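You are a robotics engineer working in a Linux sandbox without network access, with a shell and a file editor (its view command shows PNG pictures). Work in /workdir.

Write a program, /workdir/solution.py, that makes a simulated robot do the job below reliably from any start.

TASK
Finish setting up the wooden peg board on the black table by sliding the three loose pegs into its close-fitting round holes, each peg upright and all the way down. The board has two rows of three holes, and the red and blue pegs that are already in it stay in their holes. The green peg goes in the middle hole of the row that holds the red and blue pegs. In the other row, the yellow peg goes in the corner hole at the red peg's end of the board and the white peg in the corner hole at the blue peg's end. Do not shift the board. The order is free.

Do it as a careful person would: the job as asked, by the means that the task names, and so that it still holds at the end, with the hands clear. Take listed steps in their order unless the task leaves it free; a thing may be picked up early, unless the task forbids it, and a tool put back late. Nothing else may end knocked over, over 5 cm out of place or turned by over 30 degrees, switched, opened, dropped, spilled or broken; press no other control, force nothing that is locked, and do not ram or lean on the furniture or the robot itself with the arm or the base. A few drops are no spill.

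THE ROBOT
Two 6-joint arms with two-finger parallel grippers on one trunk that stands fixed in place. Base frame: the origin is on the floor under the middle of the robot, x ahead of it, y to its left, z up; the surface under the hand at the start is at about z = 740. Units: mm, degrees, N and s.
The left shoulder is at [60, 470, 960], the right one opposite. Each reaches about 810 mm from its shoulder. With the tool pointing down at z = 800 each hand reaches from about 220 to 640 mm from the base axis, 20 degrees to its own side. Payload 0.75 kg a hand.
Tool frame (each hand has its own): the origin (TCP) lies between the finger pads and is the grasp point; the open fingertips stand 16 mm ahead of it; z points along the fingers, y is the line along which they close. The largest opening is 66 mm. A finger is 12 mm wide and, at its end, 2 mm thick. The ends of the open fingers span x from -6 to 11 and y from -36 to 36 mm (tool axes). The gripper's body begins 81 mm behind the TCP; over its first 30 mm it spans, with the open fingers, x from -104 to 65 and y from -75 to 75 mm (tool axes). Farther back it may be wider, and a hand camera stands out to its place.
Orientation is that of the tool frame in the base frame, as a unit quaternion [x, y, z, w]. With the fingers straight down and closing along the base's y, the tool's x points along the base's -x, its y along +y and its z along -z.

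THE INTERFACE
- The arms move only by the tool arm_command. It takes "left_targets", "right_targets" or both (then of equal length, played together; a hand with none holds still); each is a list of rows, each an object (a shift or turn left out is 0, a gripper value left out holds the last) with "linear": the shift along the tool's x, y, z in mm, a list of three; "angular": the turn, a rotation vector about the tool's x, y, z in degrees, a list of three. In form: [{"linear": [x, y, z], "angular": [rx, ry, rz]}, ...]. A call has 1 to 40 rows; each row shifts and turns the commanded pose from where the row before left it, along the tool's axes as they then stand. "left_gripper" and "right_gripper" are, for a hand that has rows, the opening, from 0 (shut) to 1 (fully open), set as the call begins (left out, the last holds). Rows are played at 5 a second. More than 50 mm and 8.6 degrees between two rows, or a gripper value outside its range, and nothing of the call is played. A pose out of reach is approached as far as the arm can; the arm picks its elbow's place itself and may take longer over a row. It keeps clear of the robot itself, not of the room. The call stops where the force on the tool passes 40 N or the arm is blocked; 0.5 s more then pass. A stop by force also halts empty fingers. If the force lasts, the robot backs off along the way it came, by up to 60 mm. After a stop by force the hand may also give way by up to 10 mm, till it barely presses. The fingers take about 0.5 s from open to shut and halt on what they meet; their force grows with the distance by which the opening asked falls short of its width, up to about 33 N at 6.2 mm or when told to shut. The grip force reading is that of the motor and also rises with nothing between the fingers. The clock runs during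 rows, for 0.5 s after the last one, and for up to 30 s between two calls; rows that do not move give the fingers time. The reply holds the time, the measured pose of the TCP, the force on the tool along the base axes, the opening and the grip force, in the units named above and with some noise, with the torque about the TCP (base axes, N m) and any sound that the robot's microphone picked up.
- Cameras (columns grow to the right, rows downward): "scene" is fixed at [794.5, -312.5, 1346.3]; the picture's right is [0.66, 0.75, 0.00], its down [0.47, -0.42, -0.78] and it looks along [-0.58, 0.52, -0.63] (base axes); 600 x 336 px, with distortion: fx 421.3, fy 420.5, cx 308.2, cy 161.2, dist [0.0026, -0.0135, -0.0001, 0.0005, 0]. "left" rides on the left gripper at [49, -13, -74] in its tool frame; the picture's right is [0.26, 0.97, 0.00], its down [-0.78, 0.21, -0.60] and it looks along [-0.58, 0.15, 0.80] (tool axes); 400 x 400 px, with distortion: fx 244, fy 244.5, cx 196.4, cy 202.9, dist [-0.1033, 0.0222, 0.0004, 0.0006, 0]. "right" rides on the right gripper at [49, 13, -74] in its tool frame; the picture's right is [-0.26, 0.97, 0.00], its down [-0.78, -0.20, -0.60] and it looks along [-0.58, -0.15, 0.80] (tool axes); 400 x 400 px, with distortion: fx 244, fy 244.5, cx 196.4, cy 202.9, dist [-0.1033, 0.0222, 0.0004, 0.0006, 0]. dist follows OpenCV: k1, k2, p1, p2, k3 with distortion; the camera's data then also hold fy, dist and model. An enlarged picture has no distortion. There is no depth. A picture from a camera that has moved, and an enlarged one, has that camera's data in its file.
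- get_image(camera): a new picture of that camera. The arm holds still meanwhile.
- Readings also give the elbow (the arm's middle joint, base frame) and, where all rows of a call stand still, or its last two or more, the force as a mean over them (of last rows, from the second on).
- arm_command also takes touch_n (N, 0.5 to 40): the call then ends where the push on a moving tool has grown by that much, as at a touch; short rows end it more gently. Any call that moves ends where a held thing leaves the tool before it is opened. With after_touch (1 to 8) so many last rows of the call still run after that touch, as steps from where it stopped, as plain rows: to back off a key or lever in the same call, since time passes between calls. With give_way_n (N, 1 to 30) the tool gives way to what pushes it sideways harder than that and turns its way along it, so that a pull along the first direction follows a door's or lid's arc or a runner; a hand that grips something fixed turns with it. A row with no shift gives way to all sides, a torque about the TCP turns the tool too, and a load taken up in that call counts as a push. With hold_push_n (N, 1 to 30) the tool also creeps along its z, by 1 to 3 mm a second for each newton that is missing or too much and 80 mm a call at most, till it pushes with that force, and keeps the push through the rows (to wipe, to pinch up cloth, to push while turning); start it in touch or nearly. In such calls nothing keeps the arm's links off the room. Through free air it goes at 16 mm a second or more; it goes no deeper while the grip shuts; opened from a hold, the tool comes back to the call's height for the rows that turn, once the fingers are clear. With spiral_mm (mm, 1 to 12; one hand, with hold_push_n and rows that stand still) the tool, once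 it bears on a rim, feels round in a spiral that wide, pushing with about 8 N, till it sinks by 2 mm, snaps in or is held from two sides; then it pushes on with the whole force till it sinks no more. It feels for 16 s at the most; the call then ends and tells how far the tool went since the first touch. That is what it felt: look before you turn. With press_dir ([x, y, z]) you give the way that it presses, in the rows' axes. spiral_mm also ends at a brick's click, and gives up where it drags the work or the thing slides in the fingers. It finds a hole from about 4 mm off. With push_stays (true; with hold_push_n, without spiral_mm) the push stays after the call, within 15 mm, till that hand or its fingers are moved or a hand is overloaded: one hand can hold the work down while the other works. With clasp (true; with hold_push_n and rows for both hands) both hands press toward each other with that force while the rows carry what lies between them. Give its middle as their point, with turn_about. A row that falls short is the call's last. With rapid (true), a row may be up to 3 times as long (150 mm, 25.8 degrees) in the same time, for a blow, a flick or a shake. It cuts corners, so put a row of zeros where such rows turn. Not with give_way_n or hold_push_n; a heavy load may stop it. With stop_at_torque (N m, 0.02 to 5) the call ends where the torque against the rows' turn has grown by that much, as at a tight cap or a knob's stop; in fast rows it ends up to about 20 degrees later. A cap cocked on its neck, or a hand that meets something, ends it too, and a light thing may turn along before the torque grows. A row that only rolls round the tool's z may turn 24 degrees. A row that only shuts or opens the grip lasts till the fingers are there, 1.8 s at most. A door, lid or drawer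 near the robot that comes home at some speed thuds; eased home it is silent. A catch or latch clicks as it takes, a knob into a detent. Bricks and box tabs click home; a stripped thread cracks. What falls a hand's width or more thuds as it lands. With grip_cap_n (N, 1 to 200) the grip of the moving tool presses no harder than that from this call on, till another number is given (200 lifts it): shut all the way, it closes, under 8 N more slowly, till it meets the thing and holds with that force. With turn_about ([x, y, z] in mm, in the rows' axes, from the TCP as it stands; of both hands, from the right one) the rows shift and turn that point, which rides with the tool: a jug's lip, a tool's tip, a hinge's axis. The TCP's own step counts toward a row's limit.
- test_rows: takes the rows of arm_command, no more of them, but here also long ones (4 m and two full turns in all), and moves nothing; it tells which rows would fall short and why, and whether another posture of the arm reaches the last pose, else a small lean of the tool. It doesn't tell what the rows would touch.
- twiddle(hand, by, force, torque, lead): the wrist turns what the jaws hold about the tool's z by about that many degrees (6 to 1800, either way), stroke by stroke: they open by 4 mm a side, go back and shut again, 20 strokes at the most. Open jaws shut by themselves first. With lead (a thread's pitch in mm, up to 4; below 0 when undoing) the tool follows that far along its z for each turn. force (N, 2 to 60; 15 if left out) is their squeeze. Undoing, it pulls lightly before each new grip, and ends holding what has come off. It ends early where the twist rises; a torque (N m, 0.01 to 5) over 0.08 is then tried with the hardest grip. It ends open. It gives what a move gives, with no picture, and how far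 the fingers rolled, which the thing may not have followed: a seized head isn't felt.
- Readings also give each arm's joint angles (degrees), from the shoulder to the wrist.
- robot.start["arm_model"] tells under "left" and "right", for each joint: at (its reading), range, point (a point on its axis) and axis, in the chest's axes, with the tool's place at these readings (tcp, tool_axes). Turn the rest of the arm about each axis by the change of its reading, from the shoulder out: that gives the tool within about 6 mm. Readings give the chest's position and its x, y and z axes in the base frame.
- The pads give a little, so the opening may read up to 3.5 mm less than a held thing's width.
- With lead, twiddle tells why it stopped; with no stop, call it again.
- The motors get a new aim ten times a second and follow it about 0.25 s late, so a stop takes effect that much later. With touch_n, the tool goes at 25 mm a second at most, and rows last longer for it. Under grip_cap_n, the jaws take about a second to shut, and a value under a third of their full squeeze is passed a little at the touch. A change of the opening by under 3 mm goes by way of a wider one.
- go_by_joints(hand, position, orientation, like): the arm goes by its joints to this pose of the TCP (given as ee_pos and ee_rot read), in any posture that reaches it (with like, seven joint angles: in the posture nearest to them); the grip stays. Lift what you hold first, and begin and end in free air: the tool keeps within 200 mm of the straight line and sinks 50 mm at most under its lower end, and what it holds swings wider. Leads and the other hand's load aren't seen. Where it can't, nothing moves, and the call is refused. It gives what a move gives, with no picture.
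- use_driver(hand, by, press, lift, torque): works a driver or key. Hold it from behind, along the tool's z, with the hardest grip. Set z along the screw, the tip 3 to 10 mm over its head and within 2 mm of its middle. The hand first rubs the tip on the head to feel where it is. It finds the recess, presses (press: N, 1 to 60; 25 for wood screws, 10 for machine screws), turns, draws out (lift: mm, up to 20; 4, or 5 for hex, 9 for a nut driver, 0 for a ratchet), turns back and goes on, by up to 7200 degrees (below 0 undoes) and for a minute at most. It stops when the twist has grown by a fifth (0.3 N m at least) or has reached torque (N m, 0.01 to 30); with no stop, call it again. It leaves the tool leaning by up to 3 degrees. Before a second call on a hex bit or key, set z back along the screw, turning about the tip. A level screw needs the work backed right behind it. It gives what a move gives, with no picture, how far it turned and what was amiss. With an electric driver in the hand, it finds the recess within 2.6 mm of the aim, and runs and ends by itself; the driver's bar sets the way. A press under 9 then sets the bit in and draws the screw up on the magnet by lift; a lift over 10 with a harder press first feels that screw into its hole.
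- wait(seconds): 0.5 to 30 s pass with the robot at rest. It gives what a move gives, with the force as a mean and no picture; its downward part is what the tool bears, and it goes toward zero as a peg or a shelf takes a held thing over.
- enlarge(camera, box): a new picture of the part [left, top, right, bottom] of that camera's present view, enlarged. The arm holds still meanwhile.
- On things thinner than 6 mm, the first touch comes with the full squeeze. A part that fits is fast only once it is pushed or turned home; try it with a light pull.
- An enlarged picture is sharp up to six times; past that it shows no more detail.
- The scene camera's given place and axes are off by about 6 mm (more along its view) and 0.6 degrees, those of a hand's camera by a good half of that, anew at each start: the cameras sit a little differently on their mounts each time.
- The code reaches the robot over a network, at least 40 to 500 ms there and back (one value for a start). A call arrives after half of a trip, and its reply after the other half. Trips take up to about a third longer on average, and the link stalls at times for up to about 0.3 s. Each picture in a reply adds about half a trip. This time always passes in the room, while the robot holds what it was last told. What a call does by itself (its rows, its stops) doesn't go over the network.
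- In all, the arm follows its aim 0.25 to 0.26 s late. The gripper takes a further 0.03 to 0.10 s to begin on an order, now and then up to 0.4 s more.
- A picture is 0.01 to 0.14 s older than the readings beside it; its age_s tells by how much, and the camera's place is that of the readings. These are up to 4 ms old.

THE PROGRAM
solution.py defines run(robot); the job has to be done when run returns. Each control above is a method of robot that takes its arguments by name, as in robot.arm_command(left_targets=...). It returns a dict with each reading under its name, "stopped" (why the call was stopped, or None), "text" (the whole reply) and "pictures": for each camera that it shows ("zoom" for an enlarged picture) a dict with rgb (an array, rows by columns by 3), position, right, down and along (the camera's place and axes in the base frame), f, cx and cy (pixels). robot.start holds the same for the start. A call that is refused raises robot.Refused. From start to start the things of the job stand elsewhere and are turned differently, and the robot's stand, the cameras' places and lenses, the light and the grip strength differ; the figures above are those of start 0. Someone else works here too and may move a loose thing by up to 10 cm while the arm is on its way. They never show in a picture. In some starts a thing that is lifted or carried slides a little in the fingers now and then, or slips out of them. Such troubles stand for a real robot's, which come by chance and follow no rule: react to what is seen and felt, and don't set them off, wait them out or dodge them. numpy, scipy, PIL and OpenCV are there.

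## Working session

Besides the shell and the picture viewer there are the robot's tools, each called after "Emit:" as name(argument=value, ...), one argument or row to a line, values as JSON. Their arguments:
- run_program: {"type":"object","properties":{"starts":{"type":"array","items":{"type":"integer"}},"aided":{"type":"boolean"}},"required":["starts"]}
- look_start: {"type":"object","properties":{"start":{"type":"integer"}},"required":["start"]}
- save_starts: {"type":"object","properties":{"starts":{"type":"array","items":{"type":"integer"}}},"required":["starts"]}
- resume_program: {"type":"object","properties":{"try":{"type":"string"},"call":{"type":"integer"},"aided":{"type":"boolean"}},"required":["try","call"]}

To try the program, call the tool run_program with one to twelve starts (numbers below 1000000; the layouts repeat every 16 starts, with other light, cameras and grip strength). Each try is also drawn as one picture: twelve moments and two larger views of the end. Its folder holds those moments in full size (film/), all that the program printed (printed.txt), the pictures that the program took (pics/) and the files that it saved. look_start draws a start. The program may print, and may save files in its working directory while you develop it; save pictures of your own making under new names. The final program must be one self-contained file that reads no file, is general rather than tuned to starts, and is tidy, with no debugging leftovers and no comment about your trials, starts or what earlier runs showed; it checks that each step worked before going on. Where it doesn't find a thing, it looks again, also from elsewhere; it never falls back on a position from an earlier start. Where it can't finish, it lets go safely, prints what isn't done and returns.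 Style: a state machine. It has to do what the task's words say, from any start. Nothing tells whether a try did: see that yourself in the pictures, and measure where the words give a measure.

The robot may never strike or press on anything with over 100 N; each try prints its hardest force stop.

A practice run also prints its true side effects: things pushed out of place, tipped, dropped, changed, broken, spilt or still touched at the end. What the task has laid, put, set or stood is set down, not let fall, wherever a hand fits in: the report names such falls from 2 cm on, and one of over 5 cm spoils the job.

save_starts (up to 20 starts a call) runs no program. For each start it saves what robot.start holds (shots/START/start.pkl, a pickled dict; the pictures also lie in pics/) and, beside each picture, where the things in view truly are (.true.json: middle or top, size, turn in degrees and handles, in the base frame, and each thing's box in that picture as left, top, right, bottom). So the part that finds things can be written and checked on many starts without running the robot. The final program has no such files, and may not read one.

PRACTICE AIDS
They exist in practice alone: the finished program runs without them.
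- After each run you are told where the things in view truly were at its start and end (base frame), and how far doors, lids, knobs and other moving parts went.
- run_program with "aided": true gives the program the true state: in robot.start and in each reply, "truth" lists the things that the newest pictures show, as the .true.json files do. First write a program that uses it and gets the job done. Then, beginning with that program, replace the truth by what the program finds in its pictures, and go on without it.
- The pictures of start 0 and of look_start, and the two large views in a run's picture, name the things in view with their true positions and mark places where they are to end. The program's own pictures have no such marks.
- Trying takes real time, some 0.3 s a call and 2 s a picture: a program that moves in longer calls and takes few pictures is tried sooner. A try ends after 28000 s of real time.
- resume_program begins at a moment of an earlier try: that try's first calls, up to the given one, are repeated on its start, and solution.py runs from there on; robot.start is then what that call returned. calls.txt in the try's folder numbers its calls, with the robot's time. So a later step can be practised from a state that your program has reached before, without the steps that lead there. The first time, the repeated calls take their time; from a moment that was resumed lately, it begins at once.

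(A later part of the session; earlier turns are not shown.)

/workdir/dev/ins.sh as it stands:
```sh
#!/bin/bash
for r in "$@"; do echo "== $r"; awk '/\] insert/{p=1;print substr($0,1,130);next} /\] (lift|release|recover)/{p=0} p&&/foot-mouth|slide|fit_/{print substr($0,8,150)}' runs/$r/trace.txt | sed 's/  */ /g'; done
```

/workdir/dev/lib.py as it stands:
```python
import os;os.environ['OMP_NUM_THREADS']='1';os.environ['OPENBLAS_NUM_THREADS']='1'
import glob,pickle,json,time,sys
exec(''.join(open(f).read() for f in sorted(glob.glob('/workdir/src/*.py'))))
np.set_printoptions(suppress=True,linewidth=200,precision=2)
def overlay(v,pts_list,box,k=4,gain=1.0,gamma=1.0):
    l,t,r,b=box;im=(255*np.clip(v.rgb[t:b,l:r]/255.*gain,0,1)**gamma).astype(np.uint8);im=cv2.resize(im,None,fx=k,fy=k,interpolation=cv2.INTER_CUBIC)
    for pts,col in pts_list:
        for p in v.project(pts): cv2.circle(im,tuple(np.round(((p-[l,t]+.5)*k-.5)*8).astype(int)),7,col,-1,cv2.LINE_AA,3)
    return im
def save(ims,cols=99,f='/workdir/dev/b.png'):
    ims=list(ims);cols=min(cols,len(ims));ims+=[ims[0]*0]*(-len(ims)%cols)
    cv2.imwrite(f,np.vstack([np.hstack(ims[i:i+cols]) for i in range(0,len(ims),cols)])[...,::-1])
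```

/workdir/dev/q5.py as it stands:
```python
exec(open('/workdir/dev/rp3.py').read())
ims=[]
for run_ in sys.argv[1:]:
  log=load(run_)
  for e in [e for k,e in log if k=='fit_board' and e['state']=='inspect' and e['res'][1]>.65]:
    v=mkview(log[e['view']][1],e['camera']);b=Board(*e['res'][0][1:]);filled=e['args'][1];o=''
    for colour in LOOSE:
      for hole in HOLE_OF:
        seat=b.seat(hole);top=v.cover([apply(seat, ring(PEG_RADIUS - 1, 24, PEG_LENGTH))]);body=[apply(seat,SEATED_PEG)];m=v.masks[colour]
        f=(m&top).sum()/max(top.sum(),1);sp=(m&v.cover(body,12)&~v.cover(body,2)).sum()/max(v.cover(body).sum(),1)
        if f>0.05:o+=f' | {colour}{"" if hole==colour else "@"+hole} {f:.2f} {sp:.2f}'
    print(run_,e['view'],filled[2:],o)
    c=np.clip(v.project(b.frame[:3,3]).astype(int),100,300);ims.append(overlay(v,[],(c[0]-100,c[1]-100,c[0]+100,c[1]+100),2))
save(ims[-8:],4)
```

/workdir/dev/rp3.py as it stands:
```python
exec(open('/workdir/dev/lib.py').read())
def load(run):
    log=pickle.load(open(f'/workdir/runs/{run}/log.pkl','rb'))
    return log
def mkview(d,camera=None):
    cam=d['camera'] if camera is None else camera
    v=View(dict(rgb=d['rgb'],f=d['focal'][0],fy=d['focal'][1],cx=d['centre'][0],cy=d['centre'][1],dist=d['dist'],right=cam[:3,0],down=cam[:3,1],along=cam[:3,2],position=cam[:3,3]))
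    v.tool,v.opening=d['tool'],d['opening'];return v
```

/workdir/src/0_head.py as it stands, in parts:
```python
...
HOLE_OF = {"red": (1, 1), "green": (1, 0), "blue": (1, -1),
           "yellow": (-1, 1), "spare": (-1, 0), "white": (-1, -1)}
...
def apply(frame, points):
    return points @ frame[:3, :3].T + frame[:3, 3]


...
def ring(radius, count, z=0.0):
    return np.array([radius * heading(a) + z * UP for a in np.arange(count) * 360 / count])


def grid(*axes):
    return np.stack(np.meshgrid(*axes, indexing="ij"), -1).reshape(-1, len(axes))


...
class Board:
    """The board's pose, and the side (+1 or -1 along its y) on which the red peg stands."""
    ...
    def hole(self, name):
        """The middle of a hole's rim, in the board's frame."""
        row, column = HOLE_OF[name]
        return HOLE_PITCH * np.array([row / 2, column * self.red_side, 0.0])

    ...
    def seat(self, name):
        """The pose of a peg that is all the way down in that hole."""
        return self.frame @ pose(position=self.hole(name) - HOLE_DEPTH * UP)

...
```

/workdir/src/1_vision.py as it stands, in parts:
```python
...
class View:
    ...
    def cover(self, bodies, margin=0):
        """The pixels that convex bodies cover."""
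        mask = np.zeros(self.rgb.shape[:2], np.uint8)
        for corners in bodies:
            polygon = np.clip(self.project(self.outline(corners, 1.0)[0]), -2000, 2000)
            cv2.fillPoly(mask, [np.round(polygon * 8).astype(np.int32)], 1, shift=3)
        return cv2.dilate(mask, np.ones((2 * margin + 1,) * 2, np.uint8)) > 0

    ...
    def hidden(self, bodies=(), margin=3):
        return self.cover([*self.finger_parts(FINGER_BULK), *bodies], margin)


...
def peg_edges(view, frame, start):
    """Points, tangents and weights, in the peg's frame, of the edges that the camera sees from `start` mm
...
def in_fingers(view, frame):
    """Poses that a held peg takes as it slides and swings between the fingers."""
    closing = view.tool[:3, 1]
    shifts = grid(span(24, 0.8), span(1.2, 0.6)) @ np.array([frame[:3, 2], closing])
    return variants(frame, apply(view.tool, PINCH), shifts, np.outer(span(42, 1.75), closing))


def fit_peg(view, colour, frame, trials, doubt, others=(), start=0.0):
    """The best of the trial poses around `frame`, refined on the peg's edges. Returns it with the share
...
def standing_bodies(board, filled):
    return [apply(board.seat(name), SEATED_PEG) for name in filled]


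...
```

```bash
cd /workdir; sed -n 1,75p runs/012_start7/trace.txt | sed 's/  */ /g' | cut -c1-170
```

```text
[0] survey None left tcp [403.9 224.7 971.6] w 66.1 
[6] ~ travel want [-191.6 141.4 28.4] err [ 0.3 -0.5 4.9] [ 0.5 0.9 -0. ] b 0.1 -0.1 0.1 -0.2 0.0 0.2 tr 1.09 F7
[10] ~ travel want [-226.8 -169.7 10.4] err [-3.1 -1.2 3.4] [-0.7 0.8 0.1] b 0.5 -0.0 -0.2 -0.3 0.1 0.5 tr 1.05 F6
[10] find_board v6 [327.9 45.9 766. ]
[10] choose None left tcp [ 329.9 450.5 1004.9] w 66.1 
[10] loose {'green': ([412.0, -188.0, 770.0], 'up'), 'white': ([295.0, -72.0, 770.0], 'up'), 'yellow': ([350.0, 179.0, 770.0], 'up')} []
[10] inspect green right tcp [ 328.5 -454.3 1003.4] w 66.4 grip [12.6 -0. 47.6] 15.0
[19] ~ travel want [ 14. 473.4 -53.8] err [-1.9 0.8 -3.3] [0.8 0.3 0.3] b 0.2 -0.3 -0.0 0.0 -0.1 0.1 tr 0.95 F4
[19] fit_board v12 [340.9 44.9 764.5] n[-3. 0.4] yaw 1.4 ag 0.99
[19] find_board v15 [327.9 46. 766. ]
[19] choose green right tcp [312.1 19.9 948.4] w 66.4 grip [12.6 -0. 47.6] 15.0
[19] loose {'green': ([415.0, -188.0, 770.0], 'up'), 'white': ([298.0, -72.0, 770.0], 'up'), 'yellow': ([354.0, 179.0, 770.0], 'up')} []
[19] approach green right tcp [312.1 19.9 948.4] w 66.4 grip [12.6 -0. 47.6] 15.0
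[27] ~ travel want [-166.1 -175.3 -48.2] err [1.7 1.8 1.4] [-0.4 0. -0.1] b 0.1 -0.2 -0.0 -0.1 -0.0 0.0 tr 0.91 F2
[27] fit_peg v21 green [ 407.1 -189.1 744.8] d[-7.8 -0.7 4.8] ax[-0.8 -0.1] ag 0.95
[30] ~ travel want [ 9.1 2.6 -59.4] err [-0.3 0.9 1. ] [ 0. 0.1 -0.2] b 0.0 -0.1 -0.0 -0.1 -0.1 0.2 tr 0.94 F8
[30] fit_peg v26 green [ 405.7 -187.6 744.2] d[-1. 1.5 -0.6] ax[-0.9 -0.5] ag 0.97
[32] ~ travel want [ 12.9 1.2 -49.9] err [-0.5 -0. -1.2] [-0.2 -0.3 -0.3] b 0.1 -0.2 -0.1 -0.5 0.0 0.6 tr 0.91 F8
[32] fit_peg v31 green [ 405.3 -187.3 743.3] d[ 0.1 0.6 -0.9] ax[-0.7 -0.5] ag 0.86
[32] grasp green right tcp [ 404.8 -188.3 792.3] w 42.0 grip [12.6 -0. 47.6] 15.0
[35] lift green right tcp [ 405.7 -188.6 792.6] w 17.5 grip [12. -0.2 47.4] 14.9
[38] ~ slide want [ 0. 0. 40.4] err [-0.3 1. -1.4] b 0.1 -0.3 -0.1 -0.3 0.0 0.6 tr 0.95 F7
[38] fit_peg v37 green [ 405.6 -188. 783.1] d[0.1 0.4 0.9] ax[-0.9 -1.5] ag 0.92
[38] decide green right tcp [ 404.4 -188.5 831.5] w 17.5 grip [11.5 0.1 46.7] 14.1
[38] carry green right tcp [ 404.4 -188.5 831.5] w 17.5 grip [11.5 0.1 46.7] 14.1
[42] ~ travel want [53.1 72.7 0.6] err [0.1 0.1 2.1] [ 0.2 0.5 -0.1] b 0.1 -0.2 -0.1 -0.1 -0.1 0.6 tr 0.99 F9
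[42] fit_peg v42 green [400.8 -98. 786.1] d[-0. -0.1 0.2] ax[-1.3 -0.9] ag 0.94
[42] fit_board v42 [320.7 47.6 759.5] n[-0.9 1. ] yaw 3.3 ag 0.89
[46] ~ travel want [58.2 68.6 -5.1] err [-0.1 0.5 -2.3] [0.1 0.1 0.3] b 0.0 -0.3 -0.0 0.0 -0.1 0.3 tr 0.93 F12
[46] fit_peg v48 green [387.9 -7.4 781.5] d[-0.1 -0. -0. ] ax[ 0.2 -0.8] ag 0.88
[46] fit_board v48 [323.5 44.2 772.4] n[ 0.9 -0.9] yaw 3.2 ag 0.99
[49] ~ travel want [25.5 18.3 6.8] err [-1. -2.3 0.7] [0.4 0. 0.1] b 0.1 -0.3 -0.1 0.2 -0.2 0.2 tr 0.95 F2
[49] fit_peg v54 green [390. 21.2 784.3] d[-0. -0. 0.] ax[-0.5 0.4] ag 0.88
[49] fit_board v54 [326.6 43.3 765.2] n[-0.6 0. ] yaw 2.9 ag 1.00
[52] ~ travel want [-2.7 45.4 -0.9] err [-1.8 -0.1 -6.8] [ 0.6 -0.1 0.3] b 0.0 -0.5 -0.2 0.3 -0.1 0.2 tr 1.03 F13
[52] fit_peg v60 green [349.7 42.3 776.5] d[ 0.1 0.3 -0.4] ax[0.4 0.7] ag 0.72
[52] find_board v60 None
[52] align green right tcp [348.9 43.6 825.1] w 17.4 grip [11.4 0.2 47. ] 14.3
[54] ~ travel want [ 1.5 -0. -3.7] err [-0.1 -0.8 0.6] [ 0.1 0.2 -0.3] b 0.0 -0.5 -0.1 0.4 -0.2 0.2 tr 1.03 F8
[57] ~ trim want [ 0.1 0.8 -0.6] err [ 1.1 -0.4 2.4] [-0. 0.2 -0.3] b 0.0 -0.5 -0.1 0.5 -0.3 0.2 tr 1.03 F5
[60] ~ trim want [-1.1 0.4 -2.4] err [-3. -0.3 -0.5] [ 0.5 -0.2 -0.4] b 0.0 -0.5 -0.1 0.5 -0.2 0.2 tr 1.03 F3
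[63] ~ trim want [3. 0.3 0.5] err [ 2.6 -0. 2.9] [-0.5 0.2 -0.2] b 0.0 -0.5 -0.1 0.4 -0.2 0.2 tr 1.03 F12
[66] ~ trim want [-2.6 0. -2.9] err [ 0.1 -0.3 3. ] [ 0. -0.1 -0.3] b 0.0 -0.5 -0.1 0.5 -0.3 0.2 tr 1.03 F4
[67] ~ travel want [-0.1 0.3 -3. ] err [-1. 0.7 2.8] [ 0. -0.6 0.5] b 0.0 -0.5 -0.1 0.4 -0.4 -0.0 tr 1.03 F10
[70] ~ trim want [ 1. -0.7 -2.8] err [-0.6 -0.2 2.3] [-0. -0.2 0.4] b 0.0 -0.5 -0.1 0.5 -0.2 -0.0 tr 1.03 F4
[73] ~ trim want [ 0.6 0.2 -2.3] err [0.4 0.6 2.4] [-0.3 -0.2 0.5] b 0.0 -0.5 -0.1 0.4 -0.2 -0.0 tr 1.03 F9
[73] fit_peg v80 green [349.9 44.5 774.7] d[ 0.3 0.1 -0.5] ax[0.6 0.5] ag 0.80
[73] find_board v80 None
[73] lift green right tcp [349.2 44.7 823.8] w 18.4 grip [11.4 -0. 47.5] 15.1
[75] ~ slide want [0. 0. 9.1] err [-1.6 -0.4 -5. ] b 0.0 -0.7 -0.1 0.4 -0.2 -0.0 tr 1.12 F11
[75] fit_peg v86 green [349.6 43.1 779. ] d[ 0. -0.1 -0.1] ax[0.8 0.9] ag 0.81
[75] find_board v86 None
[75] decide green right tcp [348.9 43.3 827.9] w 17.4 grip [11.5 -0.1 47.6] 15.3
[75] carry green right tcp [348.9 43.3 827.9] w 17.4 grip [11.5 -0.1 47.6] 15.3
[75] align green right tcp [348.9 43.3 827.9] w 17.4 grip [11.5 -0.1 47.6] 15.3
[78] ~ travel want [ 1.1 0.1 -5.9] err [ 3.8 -0.1 5.6] [-0.1 0.3 0.4] b 0.0 -0.7 0.3 0.5 -0.5 -0.2 tr 1.12 F1
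[80] ~ travel want [-3.8 0.1 -5.6] err [0.8 0. 0.6] [ 0.2 0.2 -0.1] b 0.0 -0.7 0.3 0.6 -0.5 -0.2 tr 1.12 F10
[82] ~ trim want [-0.8 -0. -0.6] err [-1.1 0.3 -0.9] [ 0.4 -0.1 0.1] b 0.0 -0.7 0.3 0.5 -0.4 -0.2 tr 1.12 F11
[85] ~ trim want [ 1.1 -0.3 0.9] err [ 0.2 -1.1 0.3] [0.3 0.2 0.1] b 0.0 -0.7 0.3 0.5 -0.5 -0.2 tr 1.12 F11
[88] ~ trim want [-0.2 1.1 -0.3] err [1.5 0.2 2.3] [-0. 0. 0.1] b 0.0 -0.7 0.3 0.5 -0.6 -0.2 tr 1.12 F7
[91] ~ trim want [-1.5 -0.2 -2.3] err [0.1 0.2 1.6] [ 0.2 -0.2 0.3] b 0.0 -0.7 0.3 0.5 -0.5 -0.2 tr 1.12 F11
[91] fit_peg v102 green [350. 44.2 774.3] d[ 0. 0.1 -0.1] ax[0.2 0.2] ag 0.82
[91] find_board v102 None
[91] lift green right tcp [348.7 43.9 823.6] w 18.4 grip [11.4 -0.1 47.7] 15.3
[94] ~ slide want [0. 0. 9.4] err [-1.1 0.9 -3.8] b 0.0 -0.9 0.3 0.4 -0.5 -0.2 tr 1.19 F12
[94] fit_peg v108 green [349. 43.6 780.2] d[-0. -0.2 0.1] ax[0.4 0.3] ag 0.77
[94] find_board v108 None
[94] decide green right tcp [347.5 43.4 829.2] w 17.5 grip [11.5 -0.1 47.6] 15.3
[94] carry green right tcp [347.5 43.4 829.2] w 17.5 grip [11.5 -0.1 47.6] 15.3
[94] align green right tcp [347.5 43.4 829.2] w 17.5 grip [11.5 -0.1 47.6] 15.3
[96] ~ travel want [ 1. -1.1 -7.3] err [-1.6 -0.8 1.1] [0.2 0.2 0.2] b 0.0 -0.7 0.1 0.4 -0.4 -0.2 tr 1.27 F12
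[99] ~ trim want [ 1.6 0.8 -1.1] err [ 3.3 -0.1 4.3] [-0.7 0.5 -0.3] b 0.0 -0.7 0.1 0.4 -0.4 -0.2 tr 1.27 F9
[101] ~ travel want [-3.3 0.1 -4.3] err [-2.2 -0. -4.4] [ 0.6 -0.4 0. ] b 0.0 -0.9 0.1 0.4 -0.6 -0.2 tr 1.18 F12
[102] ~ travel want [2.2 0. 4.4] err [ 0.5 0.4 -2.2] [ 0. -0.2 0.1] b 0.0 -1.0 0.1 0.4 -0.5 -0.2 tr 1.24 F5
[105] ~ trim want [-0.5 -0.4 2.2] err [ 0.1 -0.6 -2.4] [0.2 0.1 0.1] b 0.0 -1.0 0.1 0.5 -0.4 -0.2 tr 1.24 F7
```

```bash
cd /workdir; dev/ins.sh 012_start3 012_start4 012_start6 | grep -v fit_board | cut -c1-110;  python3 dev/q5.py 012_start3 012_start4 | cut -c1-200 | head -12
```

```text
== 012_start3
[67] insert green right tcp [306.5 66.2 823.9] w 18.4 grip [12.4 0.4 47.8] 14.8
 foot-mouth [-0.3 0.5 8.6] tilt [0.8 0. ]
 ~ slide want [ -0.3 -0.5 -15.6] err [-0.8 -0.3 -0.7] b -0.1 -0.6 -0.2 0.1 -0.2 0.0 tr 1.20 F8
 fit_peg v76 green [306.9 66.7 758.1] d[ 1.5 1.7 -0.4] ax[-0.7 -1.2] ag 0.78
 ~ slide want [ 1.3 0.3 -11.4] err [-0.1 0.1 -0.4] b -0.1 -0.6 -0.2 0.1 -0.2 0.0 tr 1.20 F9
 fit_peg v82 green [306.7 66.5 746.4] d[-0.4 -1. -0. ] ax[0.1 0.4] ag 0.78
[157] insert white right tcp [258.1 17. 820.1] w 18.3 grip [ 9. -1. 49.2] 10.5
 foot-mouth [ 0.1 -0. 4.1] tilt [ 0.2 -0.6]
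 ~ slide want [ -0. 0.1 -11.1] err [-0.2 0. 0.3] b -0.1 -0.8 0.1 0.3 -0.0 0.1 tr 1.11 F3
 fit_peg v179 white [262.2 18.8 760.3] d[5.1 1.7 0.9] ax[-5.7 -2.9] ag 0.66
 ~ slide want [ 0.3 -0.2 -13.6] err [ 0.1 -1. 2.4] b -0.1 -0.8 0.1 0.3 -0.0 0.1 tr 1.11 F10
 fit_peg v185 white [259.6 17.5 748. ] d[-3.8 -1.5 -1.2] ax[-0.4 -0.1] ag 0.86
[277] insert yellow left tcp [257.6 120.4 825.3] w 18.5 grip [ 9.6 0.8 49.9] 10.7
 foot-mouth [-0.1 0.2 8.5] tilt [0.2 0.1]
 ~ slide want [ 0.2 -0. -15.5] err [0.1 0.2 0.4] b 0.1 -0.2 0.1 0.5 0.2 -0.3 tr 0.89 F3
 fit_peg v312 yellow [260.1 118.3 759.5] d[ 1.6 -1.2 -0. ] ax[-1. 0.7] ag 0.73
 ~ slide want [ 0. 0.2 -13.5] err [1.5 0.7 1.9] b 0.1 -0.2 0.1 0.5 0.2 -0.3 tr 0.89 F6
 fit_peg v318 yellow [259.1 119.7 748.7] d[-2.1 2. -0.1] ax[ 2.3 -2.3] ag 0.73
== 012_start4
[55] insert green right tcp [405.4 -87.7 823.3] w 18.5 grip [ 8.4 0.7 49.1] 10.0
 foot-mouth [-0.5 0.2 7.5] tilt [0.5 0.2]
 ~ slide want [ 0.2 -0.5 -14.5] err [ 0.1 0.3 -0.2] b 0.1 -0.7 0.5 0.5 -0.2 0.0 tr 1.07 F9
 fit_peg v68 green [405. -88.8 759. ] d[-1.1 -0.4 0.2] ax[1.9 0.9] ag 0.70
 ~ slide want [ -0.3 -0.4 -12.6] err [ 0.2 0.3 -0.2] b 0.1 -0.7 0.5 0.5 -0.2 0.0 tr 1.07 F2
 fit_peg v74 green [406.3 -88.3 746.5] d[ 1.1 0.5 -0.1] ax[0.5 0.3] ag 0.77
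[116] insert white right tcp [ 358.4 -136. 825.5] w 18.4 grip [10.1 -0.5 50.2] 11.3
 foot-mouth [0.2 0.2 8.3] tilt [0.4 0.1]
 ~ slide want [ -0.3 0. -15.3] err [ 0.9 0.2 -0.4] b 0.0 -0.2 0.2 0.7 -0.2 -0.1 tr 0.88 F4
 fit_peg v145 white [ 358.6 -136.1 759. ] d[0.1 0.2 0.1] ax[0.3 0.1] ag 0.79
 ~ slide want [ -0.5 -0.2 -13. ] err [ 1.2 -0.1 0.7] b 0.0 -0.2 0.2 0.7 -0.2 -0.1 tr 0.88 F7
 fit_peg v151 white [ 357.9 -136.2 747.4] d[-1. -0.3 -0.1] ax[2.1 0.9] ag 0.89
[173] insert yellow right tcp [356.9 -42.4 821.9] w 18.3 grip [14.9 0.4 45.2] 21.7
 foot-mouth [-0. 0.1 8.4] tilt [-0.4 0.2]
 ~ slide want [ -0.1 -0.1 -15.4] err [0.1 0.3 2.3] b 0.0 -0.6 -0.1 1.0 0.2 -0.4 tr 1.05 F3
 fit_peg v220 yellow [360.2 -39.9 761.5] d[ 0.9 0.9 -0.1] ax[-1. -0.3] ag 0.89
 ~ slide want [ 0.1 -0.4 -15. ] err [ 0.7 -0.5 3.1] b 0.0 -0.6 -0.1 1.0 0.2 -0.4 tr 1.05 F1
 fit_peg v226 yellow [361. -39.7 749.9] d[-0. 0.1 -0. ] ax[-0.9 -0.1] ag 0.90
== 012_start6
[77] insert green right tcp [297.8 52.4 826.5] w 18.2 grip [ 9.7 -0.7 50.9] 9.9
 foot-mouth [-0.4 -0.4 8.7] tilt [0.1 0. ]
 ~ slide want [ 0.6 -0.2 -15.7] err [ 2.3 -0.2 3.4] b -0.1 -0.5 0.5 0.6 -0.6 -0.3 tr 0.87 F4
 fit_peg v88 green [300.2 56. 764.9] d[1.3 1.2 2.2] ax[-1.1 -1.5] ag 0.76
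[97] insert green right tcp [297.5 51.6 823.4] w 18.5 grip [ 9.8 -0.4 49.2] 11.6
 foot-mouth [0.2 0.2 7.2] tilt [ 0.3 -0.5]
 ~ slide want [ -0.3 0.1 -14.2] err [ 1.2 -0.4 4.9] b -0.1 -1.1 0.4 0.7 -0.5 -0.2 tr 1.13 F6
 fit_peg v118 green [298.3 53.6 764.8] d[-0.3 -0. 0.7] ax[-0.2 -1.1] ag 0.71
[119] insert green right tcp [296.6 52.5 825.3] w 18.2 grip [10.1 0.2 49.7] 11.5
 foot-mouth [0.4 0.1 8.6] tilt [-0.5 0.3]
 ~ slide want [ -0.3 0.3 -15.6] err [2.2 0.9 5.6] b -0.0 -1.2 0.7 0.7 -0.7 -0.2 tr 1.15 F4
 fit_peg v146 green [297.4 54.3 765. ] d[-0. -0.8 0.2] ax[-0.3 1.2] ag 0.78
[165] insert green right tcp [296.3 52.1 825.5] w 18.1 grip [10.8 -0.1 49.6] 12.6
 foot-mouth [-0. 0.3 8.8] tilt [-0.5 -0.2]
 ~ slide want [ -0.3 -0.2 -15.8] err [ 1.9 -0.2 6.5] b -0.1 -1.3 0.9 0.7 -0.4 -0.3 tr 1.20 F18
 fit_peg v194 green [298.8 54. 765.6] d[ 0.2 -0.5 0.1] ax[-0.8 0.6] ag 0.69
[188] insert green right tcp [296.4 51.5 822.5] w 18.3 grip [11.1 -0.4 49.3] 13.0
 foot-mouth [-0.4 0. 6. ] tilt [-0.5 -0.5]
 ~ slide want [ 0.1 -0.4 -13. ] err [-1.3 -0.7 1.7] b -0.1 -1.1 0.6 0.6 0.1 -0.4 tr 1.24 F12
 fit_peg v222 green [299.7 52.9 761.3] d[1.6 1.7 0.6] ax[-3.1 -2.8] ag 0.87
 ~ slide want [ 1.3 0.7 -14.9] err [ 1. -0.9 4. ] b -0.1 -1.1 0.6 0.6 0.1 -0.4 tr 1.24 F4
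 fit_peg v228 green [299.9 53.2 751.2] d[-0.9 -1.6 0.2] ax[-2. -1.] ag 0.84
[241] insert white right tcp [247.1 3.9 824.5] w 18.3 grip [10.8 -0.6 49.6] 11.0
 foot-mouth [-0.4 0.4 7.7] tilt [-0.9 0. ]
 ~ slide want [ -0.3 -0.5 -14.7] err [ 2.1 -0.2 2.7] b -0.3 -0.4 -0.4 0.9 -0.2 -0.9 tr 0.93 F5
 fit_peg v294 white [246.8 3. 765.8] d[-1.3 -2.4 3.9] ax[1.8 2.4] ag 0.46
[254] insert white right tcp [246.7 3.5 820.1] w 18.4 grip [12. -2.4 45.4] 14.6
 foot-mouth [-0. 0.4 7.2] tilt [-0.3 -0.3]
 ~ slide want [ -0.3 -0.2 -14.2] err [ 1.2 -1.4 3.3] b -0.2 -0.7 -0.5 0.7 0.2 -0.7 tr 1.14 F3
 fit_peg v318 white [249.3 4.9 766.1] d[0.6 1.7 3.3] ax[-1.1 -1.3] ag 0.85
[271] insert white right tcp [246.3 2.8 819. ] w 18.2 grip [10.2 -0.4 42.6] 13.8
 foot-mouth [ 0.1 -0.5 9.2] tilt [-0. 0.5]
 ~ slide want [ 0.4 0.3 -16.2] err [ 0.2 0.1 -0.6] b -0.2 -0.8 -0.3 0.8 -0.2 -0.7 tr 1.13 F2
 fit_peg v342 white [246.4 3.3 758.4] d[-0. -0. -0.] ax[0.1 0.9] ag 0.86
 ~ slide want [ 0.2 -0.3 -11.9] err [-0.9 -0.2 -0.6] b -0.2 -0.8 -0.3 0.8 -0.2 -0.7 tr 1.13 F8
 fit_peg v348 white [228.1 -0.3 752.8] d[-18.8 -2.6 6.7] ax[31.7 5.2] ag 0.36
[343] insert yellow left tcp [258.1 92.9 826.7] w 18.3 grip [ 9.1 -0.2 50.6] 11.3
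 foot-mouth [-0.3 -0.2 9.3] tilt [-0.1 -0.3]
 ~ slide want [ -0. 0.4 -16.3] err [ 3. -0.3 3.4] b 0.0 -0.4 -0.1 0.2 0.0 -0.0 tr 0.98 F10
 fit_peg v428 yellow [268.1 87.4 768.2] d[ 7. -3. 6.1] ax[-11.2 3.8] ag 0.38
 ~ slide want [ -3. 0.7 -16.1] err [ 2.4 -0.7 1.7] b 0.0 -0.4 -0.1 0.2 0.0 -0.0 tr 0.98 F4
 fit_peg v434 yellow [260.8 90.7 765.1] d[ 0. -0.4 16.8] ax[ 0.8 -1.2] ag 0.72
[460] insert yellow left tcp [254.9 95.6 822.5] w 18.5 grip [10.9 0.3 50.5] 12.4
 foot-mouth [0.1 0.1 4.8] tilt [-0.5 0.3]
 ~ slide want [ 0.1 -0.1 -11.8] err [1. 0.9 0.9] b 0.0 -0.3 0.1 -0.6 0.5 0.2 tr 0.80 F2
 fit_peg v561 yellow [255.9 94.8 760.1] d[0. 0.9 0.2] ax[-0.5 -1. ] ag 0.80
 ~ slide want [ -1.2 -1. -13.6] err [ 0.8 -0.4 0.2] b 0.0 -0.3 0.1 -0.6 0.5 0.2 tr 0.80 F3
 fit_peg v567 yellow [254.8 94.9 746.7] d[0.2 0.3 0.2] ax[-0.2 -1.5] ag 0.78
012_start3 12 [] 
012_start3 92 ['green']  | green 0.64 0.00
012_start3 112 []  | green 1.00 0.00
012_start3 123 ['green']  | green 0.75 0.00
012_start3 195 ['green', 'white']  | green 0.54 0.00 | white 1.00 0.00
012_start3 243 ['white']  | green 0.94 0.00 | white 1.00 0.00
012_start3 328 ['green', 'white', 'yellow']  | green 0.96 0.00 | white 1.00 0.00 | yellow 0.98 0.00
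012_start4 12 [] 
012_start4 84 ['green']  | green 1.00 0.00
012_start4 161 ['green', 'white']  | green 0.99 0.00 | white 1.00 0.00
012_start4 236 ['green', 'white', 'yellow']  | green 0.99 0.00 | white 1.00 0.00 | yellow 0.40 0.00
012_start4 260 ['green', 'white']  | green 0.99 0.00 | white 1.00 0.00 | yellow 0.43 0.00
```

```bash
cd /workdir; cat > dev/q8.py <<'EOF'
exec(open('/workdir/dev/rp3.py').read())
COL=dict(wood=(150,100,40),red=(255,0,0),green=(0,255,0),blue=(0,80,255),yellow=(255,255,0),white=(255,255,255))
a=[];b=[]
for arg in sys.argv[1:]:
    r,ids=arg.split(':');log=load(r)
    for i in ids.split(','):
        v=mkview(log[int(i)][1]);m=np.zeros_like(v.rgb)
        for c,col in COL.items(): m[v.masks[c]]=col
        a.append(v.rgb);b.append(m)
save(a+b,len(a))
EOF
python3 dev/q8.py 012_start7:80 012_start3:195 012_start4:236 012_start6:428
```

```text
(no output)
```

View /workdir/dev/b.png

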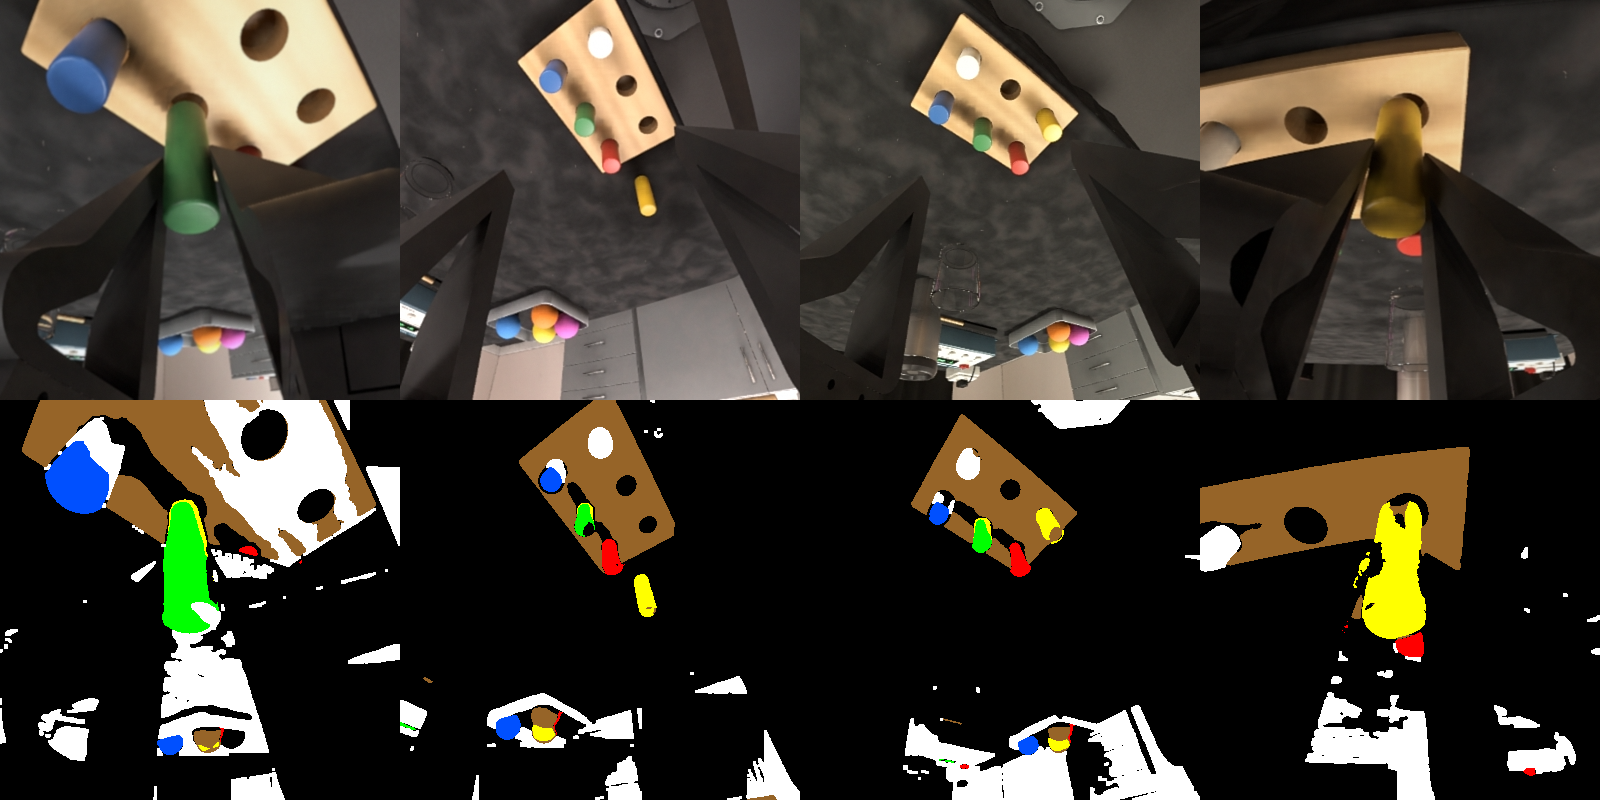

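```bash
cd /workdir; cat > /tmp/q.py <<'EOF'
exec(open('/workdir/dev/rp3.py').read())
# wood and white-peg colours over all logged hand views
rows=[]
for r in ['010_start2','010_start3','010_start4','010_start5','012_start3','012_start4','012_start6','012_start7']:
    log=load(r);W=[];P=[]
    es=[e for k,e in log if k=='fit_board' and e['res'][1]>.8]
    for e in es[::2]:
        v=mkview(log[e['view']][1],e['camera']);b=Board(*e['res'][0][1:]);filled=e['args'][1]
        top=v.cover([apply(b.frame,grid([-46,46],[-71,71],[0.,-.1]))])&~v.hidden([*standing_bodies(b,filled),*e['args'][2]],5)
        for n in HOLE_OF: top&=~v.cover([apply(b.frame,b.hole(n)+ring(13,24))])
        if top.sum()<300: continue
        s=v.smooth[top];sat=1-s.min(1)/s.max(1)
        W.append((v.masks['white'][top].mean(),v.masks['wood'][top].mean(),e['view'],e['state'],s[np.argsort(sat)[len(s)//50]].round(),np.median(s,0).round()))
        if 'white' in filled:
            m=v.cover([apply(b.seat('white'),ring(8,24,60))])&~v.hidden(e['args'][2])
            if m.sum()>50:P.append(np.median(v.smooth[m],0).round())
    W.sort(key=lambda w:-w[0]);print(r,len(W),'minwood %.2f'%min(w[1] for w in W))
    for w in W[:2]:print('   %.2f %.2f'%w[:2],*w[2:])
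    print('   peg',*P[:6])
EOF
python3 /tmp/q.py
```

```text
010_start2 14 minwood 0.92
   0.00 1.00 12 inspect [255. 238. 177.] [255. 225. 162.]
   0.00 0.97 58 carry [254. 229. 171.] [254. 209. 152.]
   peg [255. 255. 250.] [255. 255. 254.] [255. 255. 248.] [248. 241. 227.]
010_start3 18 minwood 0.89
   0.00 1.00 12 inspect [254. 240. 186.] [255. 226. 171.]
   0.00 0.91 56 carry [255. 221. 170.] [246. 199. 150.]
   peg [255. 255. 255.]
010_start4 16 minwood 0.87
   0.00 1.00 12 inspect [255. 235. 179.] [254. 219. 157.]
   0.00 0.93 57 carry [239. 216. 165.] [231. 194. 139.]
   peg [255. 255. 242.] [238. 237. 223.]
010_start5 16 minwood 0.62
   0.37 0.62 119 lift [255. 254. 202.] [255. 236. 177.]
   0.15 0.85 143 align [239. 219. 171.] [237. 198. 143.]
   peg [255. 255. 255.] [219. 215. 203.] [222. 217. 204.] [226. 221. 208.] [235. 230. 217.] [226. 221. 209.]
012_start3 12 minwood 0.90
   0.00 1.00 12 inspect [254. 241. 186.] [255. 226. 171.]
   0.00 0.91 56 carry [255. 220. 171.] [246. 199. 150.]
   peg [255. 255. 246.] [255. 254. 253.]
012_start4 13 minwood 0.87
   0.01 0.93 50 carry [255. 239. 183.] [254. 218. 155.]
   0.00 0.94 354 inspect [254. 240. 181.] [254. 219. 154.]
   peg [255. 255. 245.] [255. 255. 253.] [239. 238. 224.] [255. 255. 250.] [255. 255. 254.]
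012_start6 27 minwood 0.87
   0.05 0.88 62 carry [248. 229. 182.] [244. 211. 158.]
   0.05 0.95 50 carry [237. 220. 178.] [234. 202. 153.]
   peg [253. 254. 250.] [243. 236. 221.] [242. 235. 220.] [254. 252. 239.]
012_start7 22 minwood 0.44
   0.49 0.44 315 lift [251. 248. 215.] [247. 228. 184.]
   0.47 0.45 168 lift [248. 246. 212.] [246. 226. 183.]
   peg
```

```bash
cd /workdir; cat > dev/q9.py <<'EOF'
exec(open('/workdir/dev/rp3.py').read())
ims=[]
for arg in sys.argv[1:]:
    r,ids=arg.split(':');log=load(r)
    for i in ids.split(','):
        e=[e for k,e in log if k=='fit_peg' and e['view']==int(i)][0]
        v=mkview(log[int(i)][1],e['camera']);c,fr=e['args'][:2];st=e['args'][5];out=[]
        for s,col in ((st,(255,0,255)),(0.0,(0,255,0))):
            f,ag=fit_peg(v,c,fr,in_fingers(v,fr),(1.5,3.0),(),s);print(r,i,c,'start %.1f'%s,'d',(f-fr)[:3,3],np.degrees(f[:2,2]),'ag %.2f'%ag)
            out.append((apply(f,peg_edges(v,f,s)[0]),col))
        ims.append(overlay(v,out,(145,70,255,260),3,gamma=.7))
save(ims)
EOF
python3 dev/q9.py 012_start6:428,348,294,88 012_start3:179
```

```text
012_start6 428 yellow start 3.9 d [ 7.04 -2.95  6.12] [-11.19   3.82] ag 0.38
012_start6 428 yellow start 0.0 d [-0.87  0.71  3.14] [ 1.02 -1.32] ag 0.72
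012_start6 348 white start 19.8 d [-18.82  -2.63   6.66] [31.67  5.21] ag 0.36
012_start6 348 white start 0.0 d [ 2.83 -0.32 14.36] [-6.71 -0.11] ag 0.33
012_start6 294 white start 4.1 d [-1.28 -2.43  3.91] [1.8  2.37] ag 0.46
012_start6 294 white start 0.0 d [-2.53 -3.    4.04] [3.2  2.99] ag 0.52
012_start6 88 green start 3.3 d [1.29 1.16 2.23] [-1.06 -1.45] ag 0.76
012_start6 88 green start 0.0 d [-0.75 -0.41  2.86] [ 0.56 -0.39] ag 0.76
012_start3 179 white start 6.7 d [5.12 1.71 0.94] [-5.73 -2.89] ag 0.66
012_start3 179 white start 0.0 d [2.18 1.26 0.93] [-2.71 -2.57] ag 0.56
```

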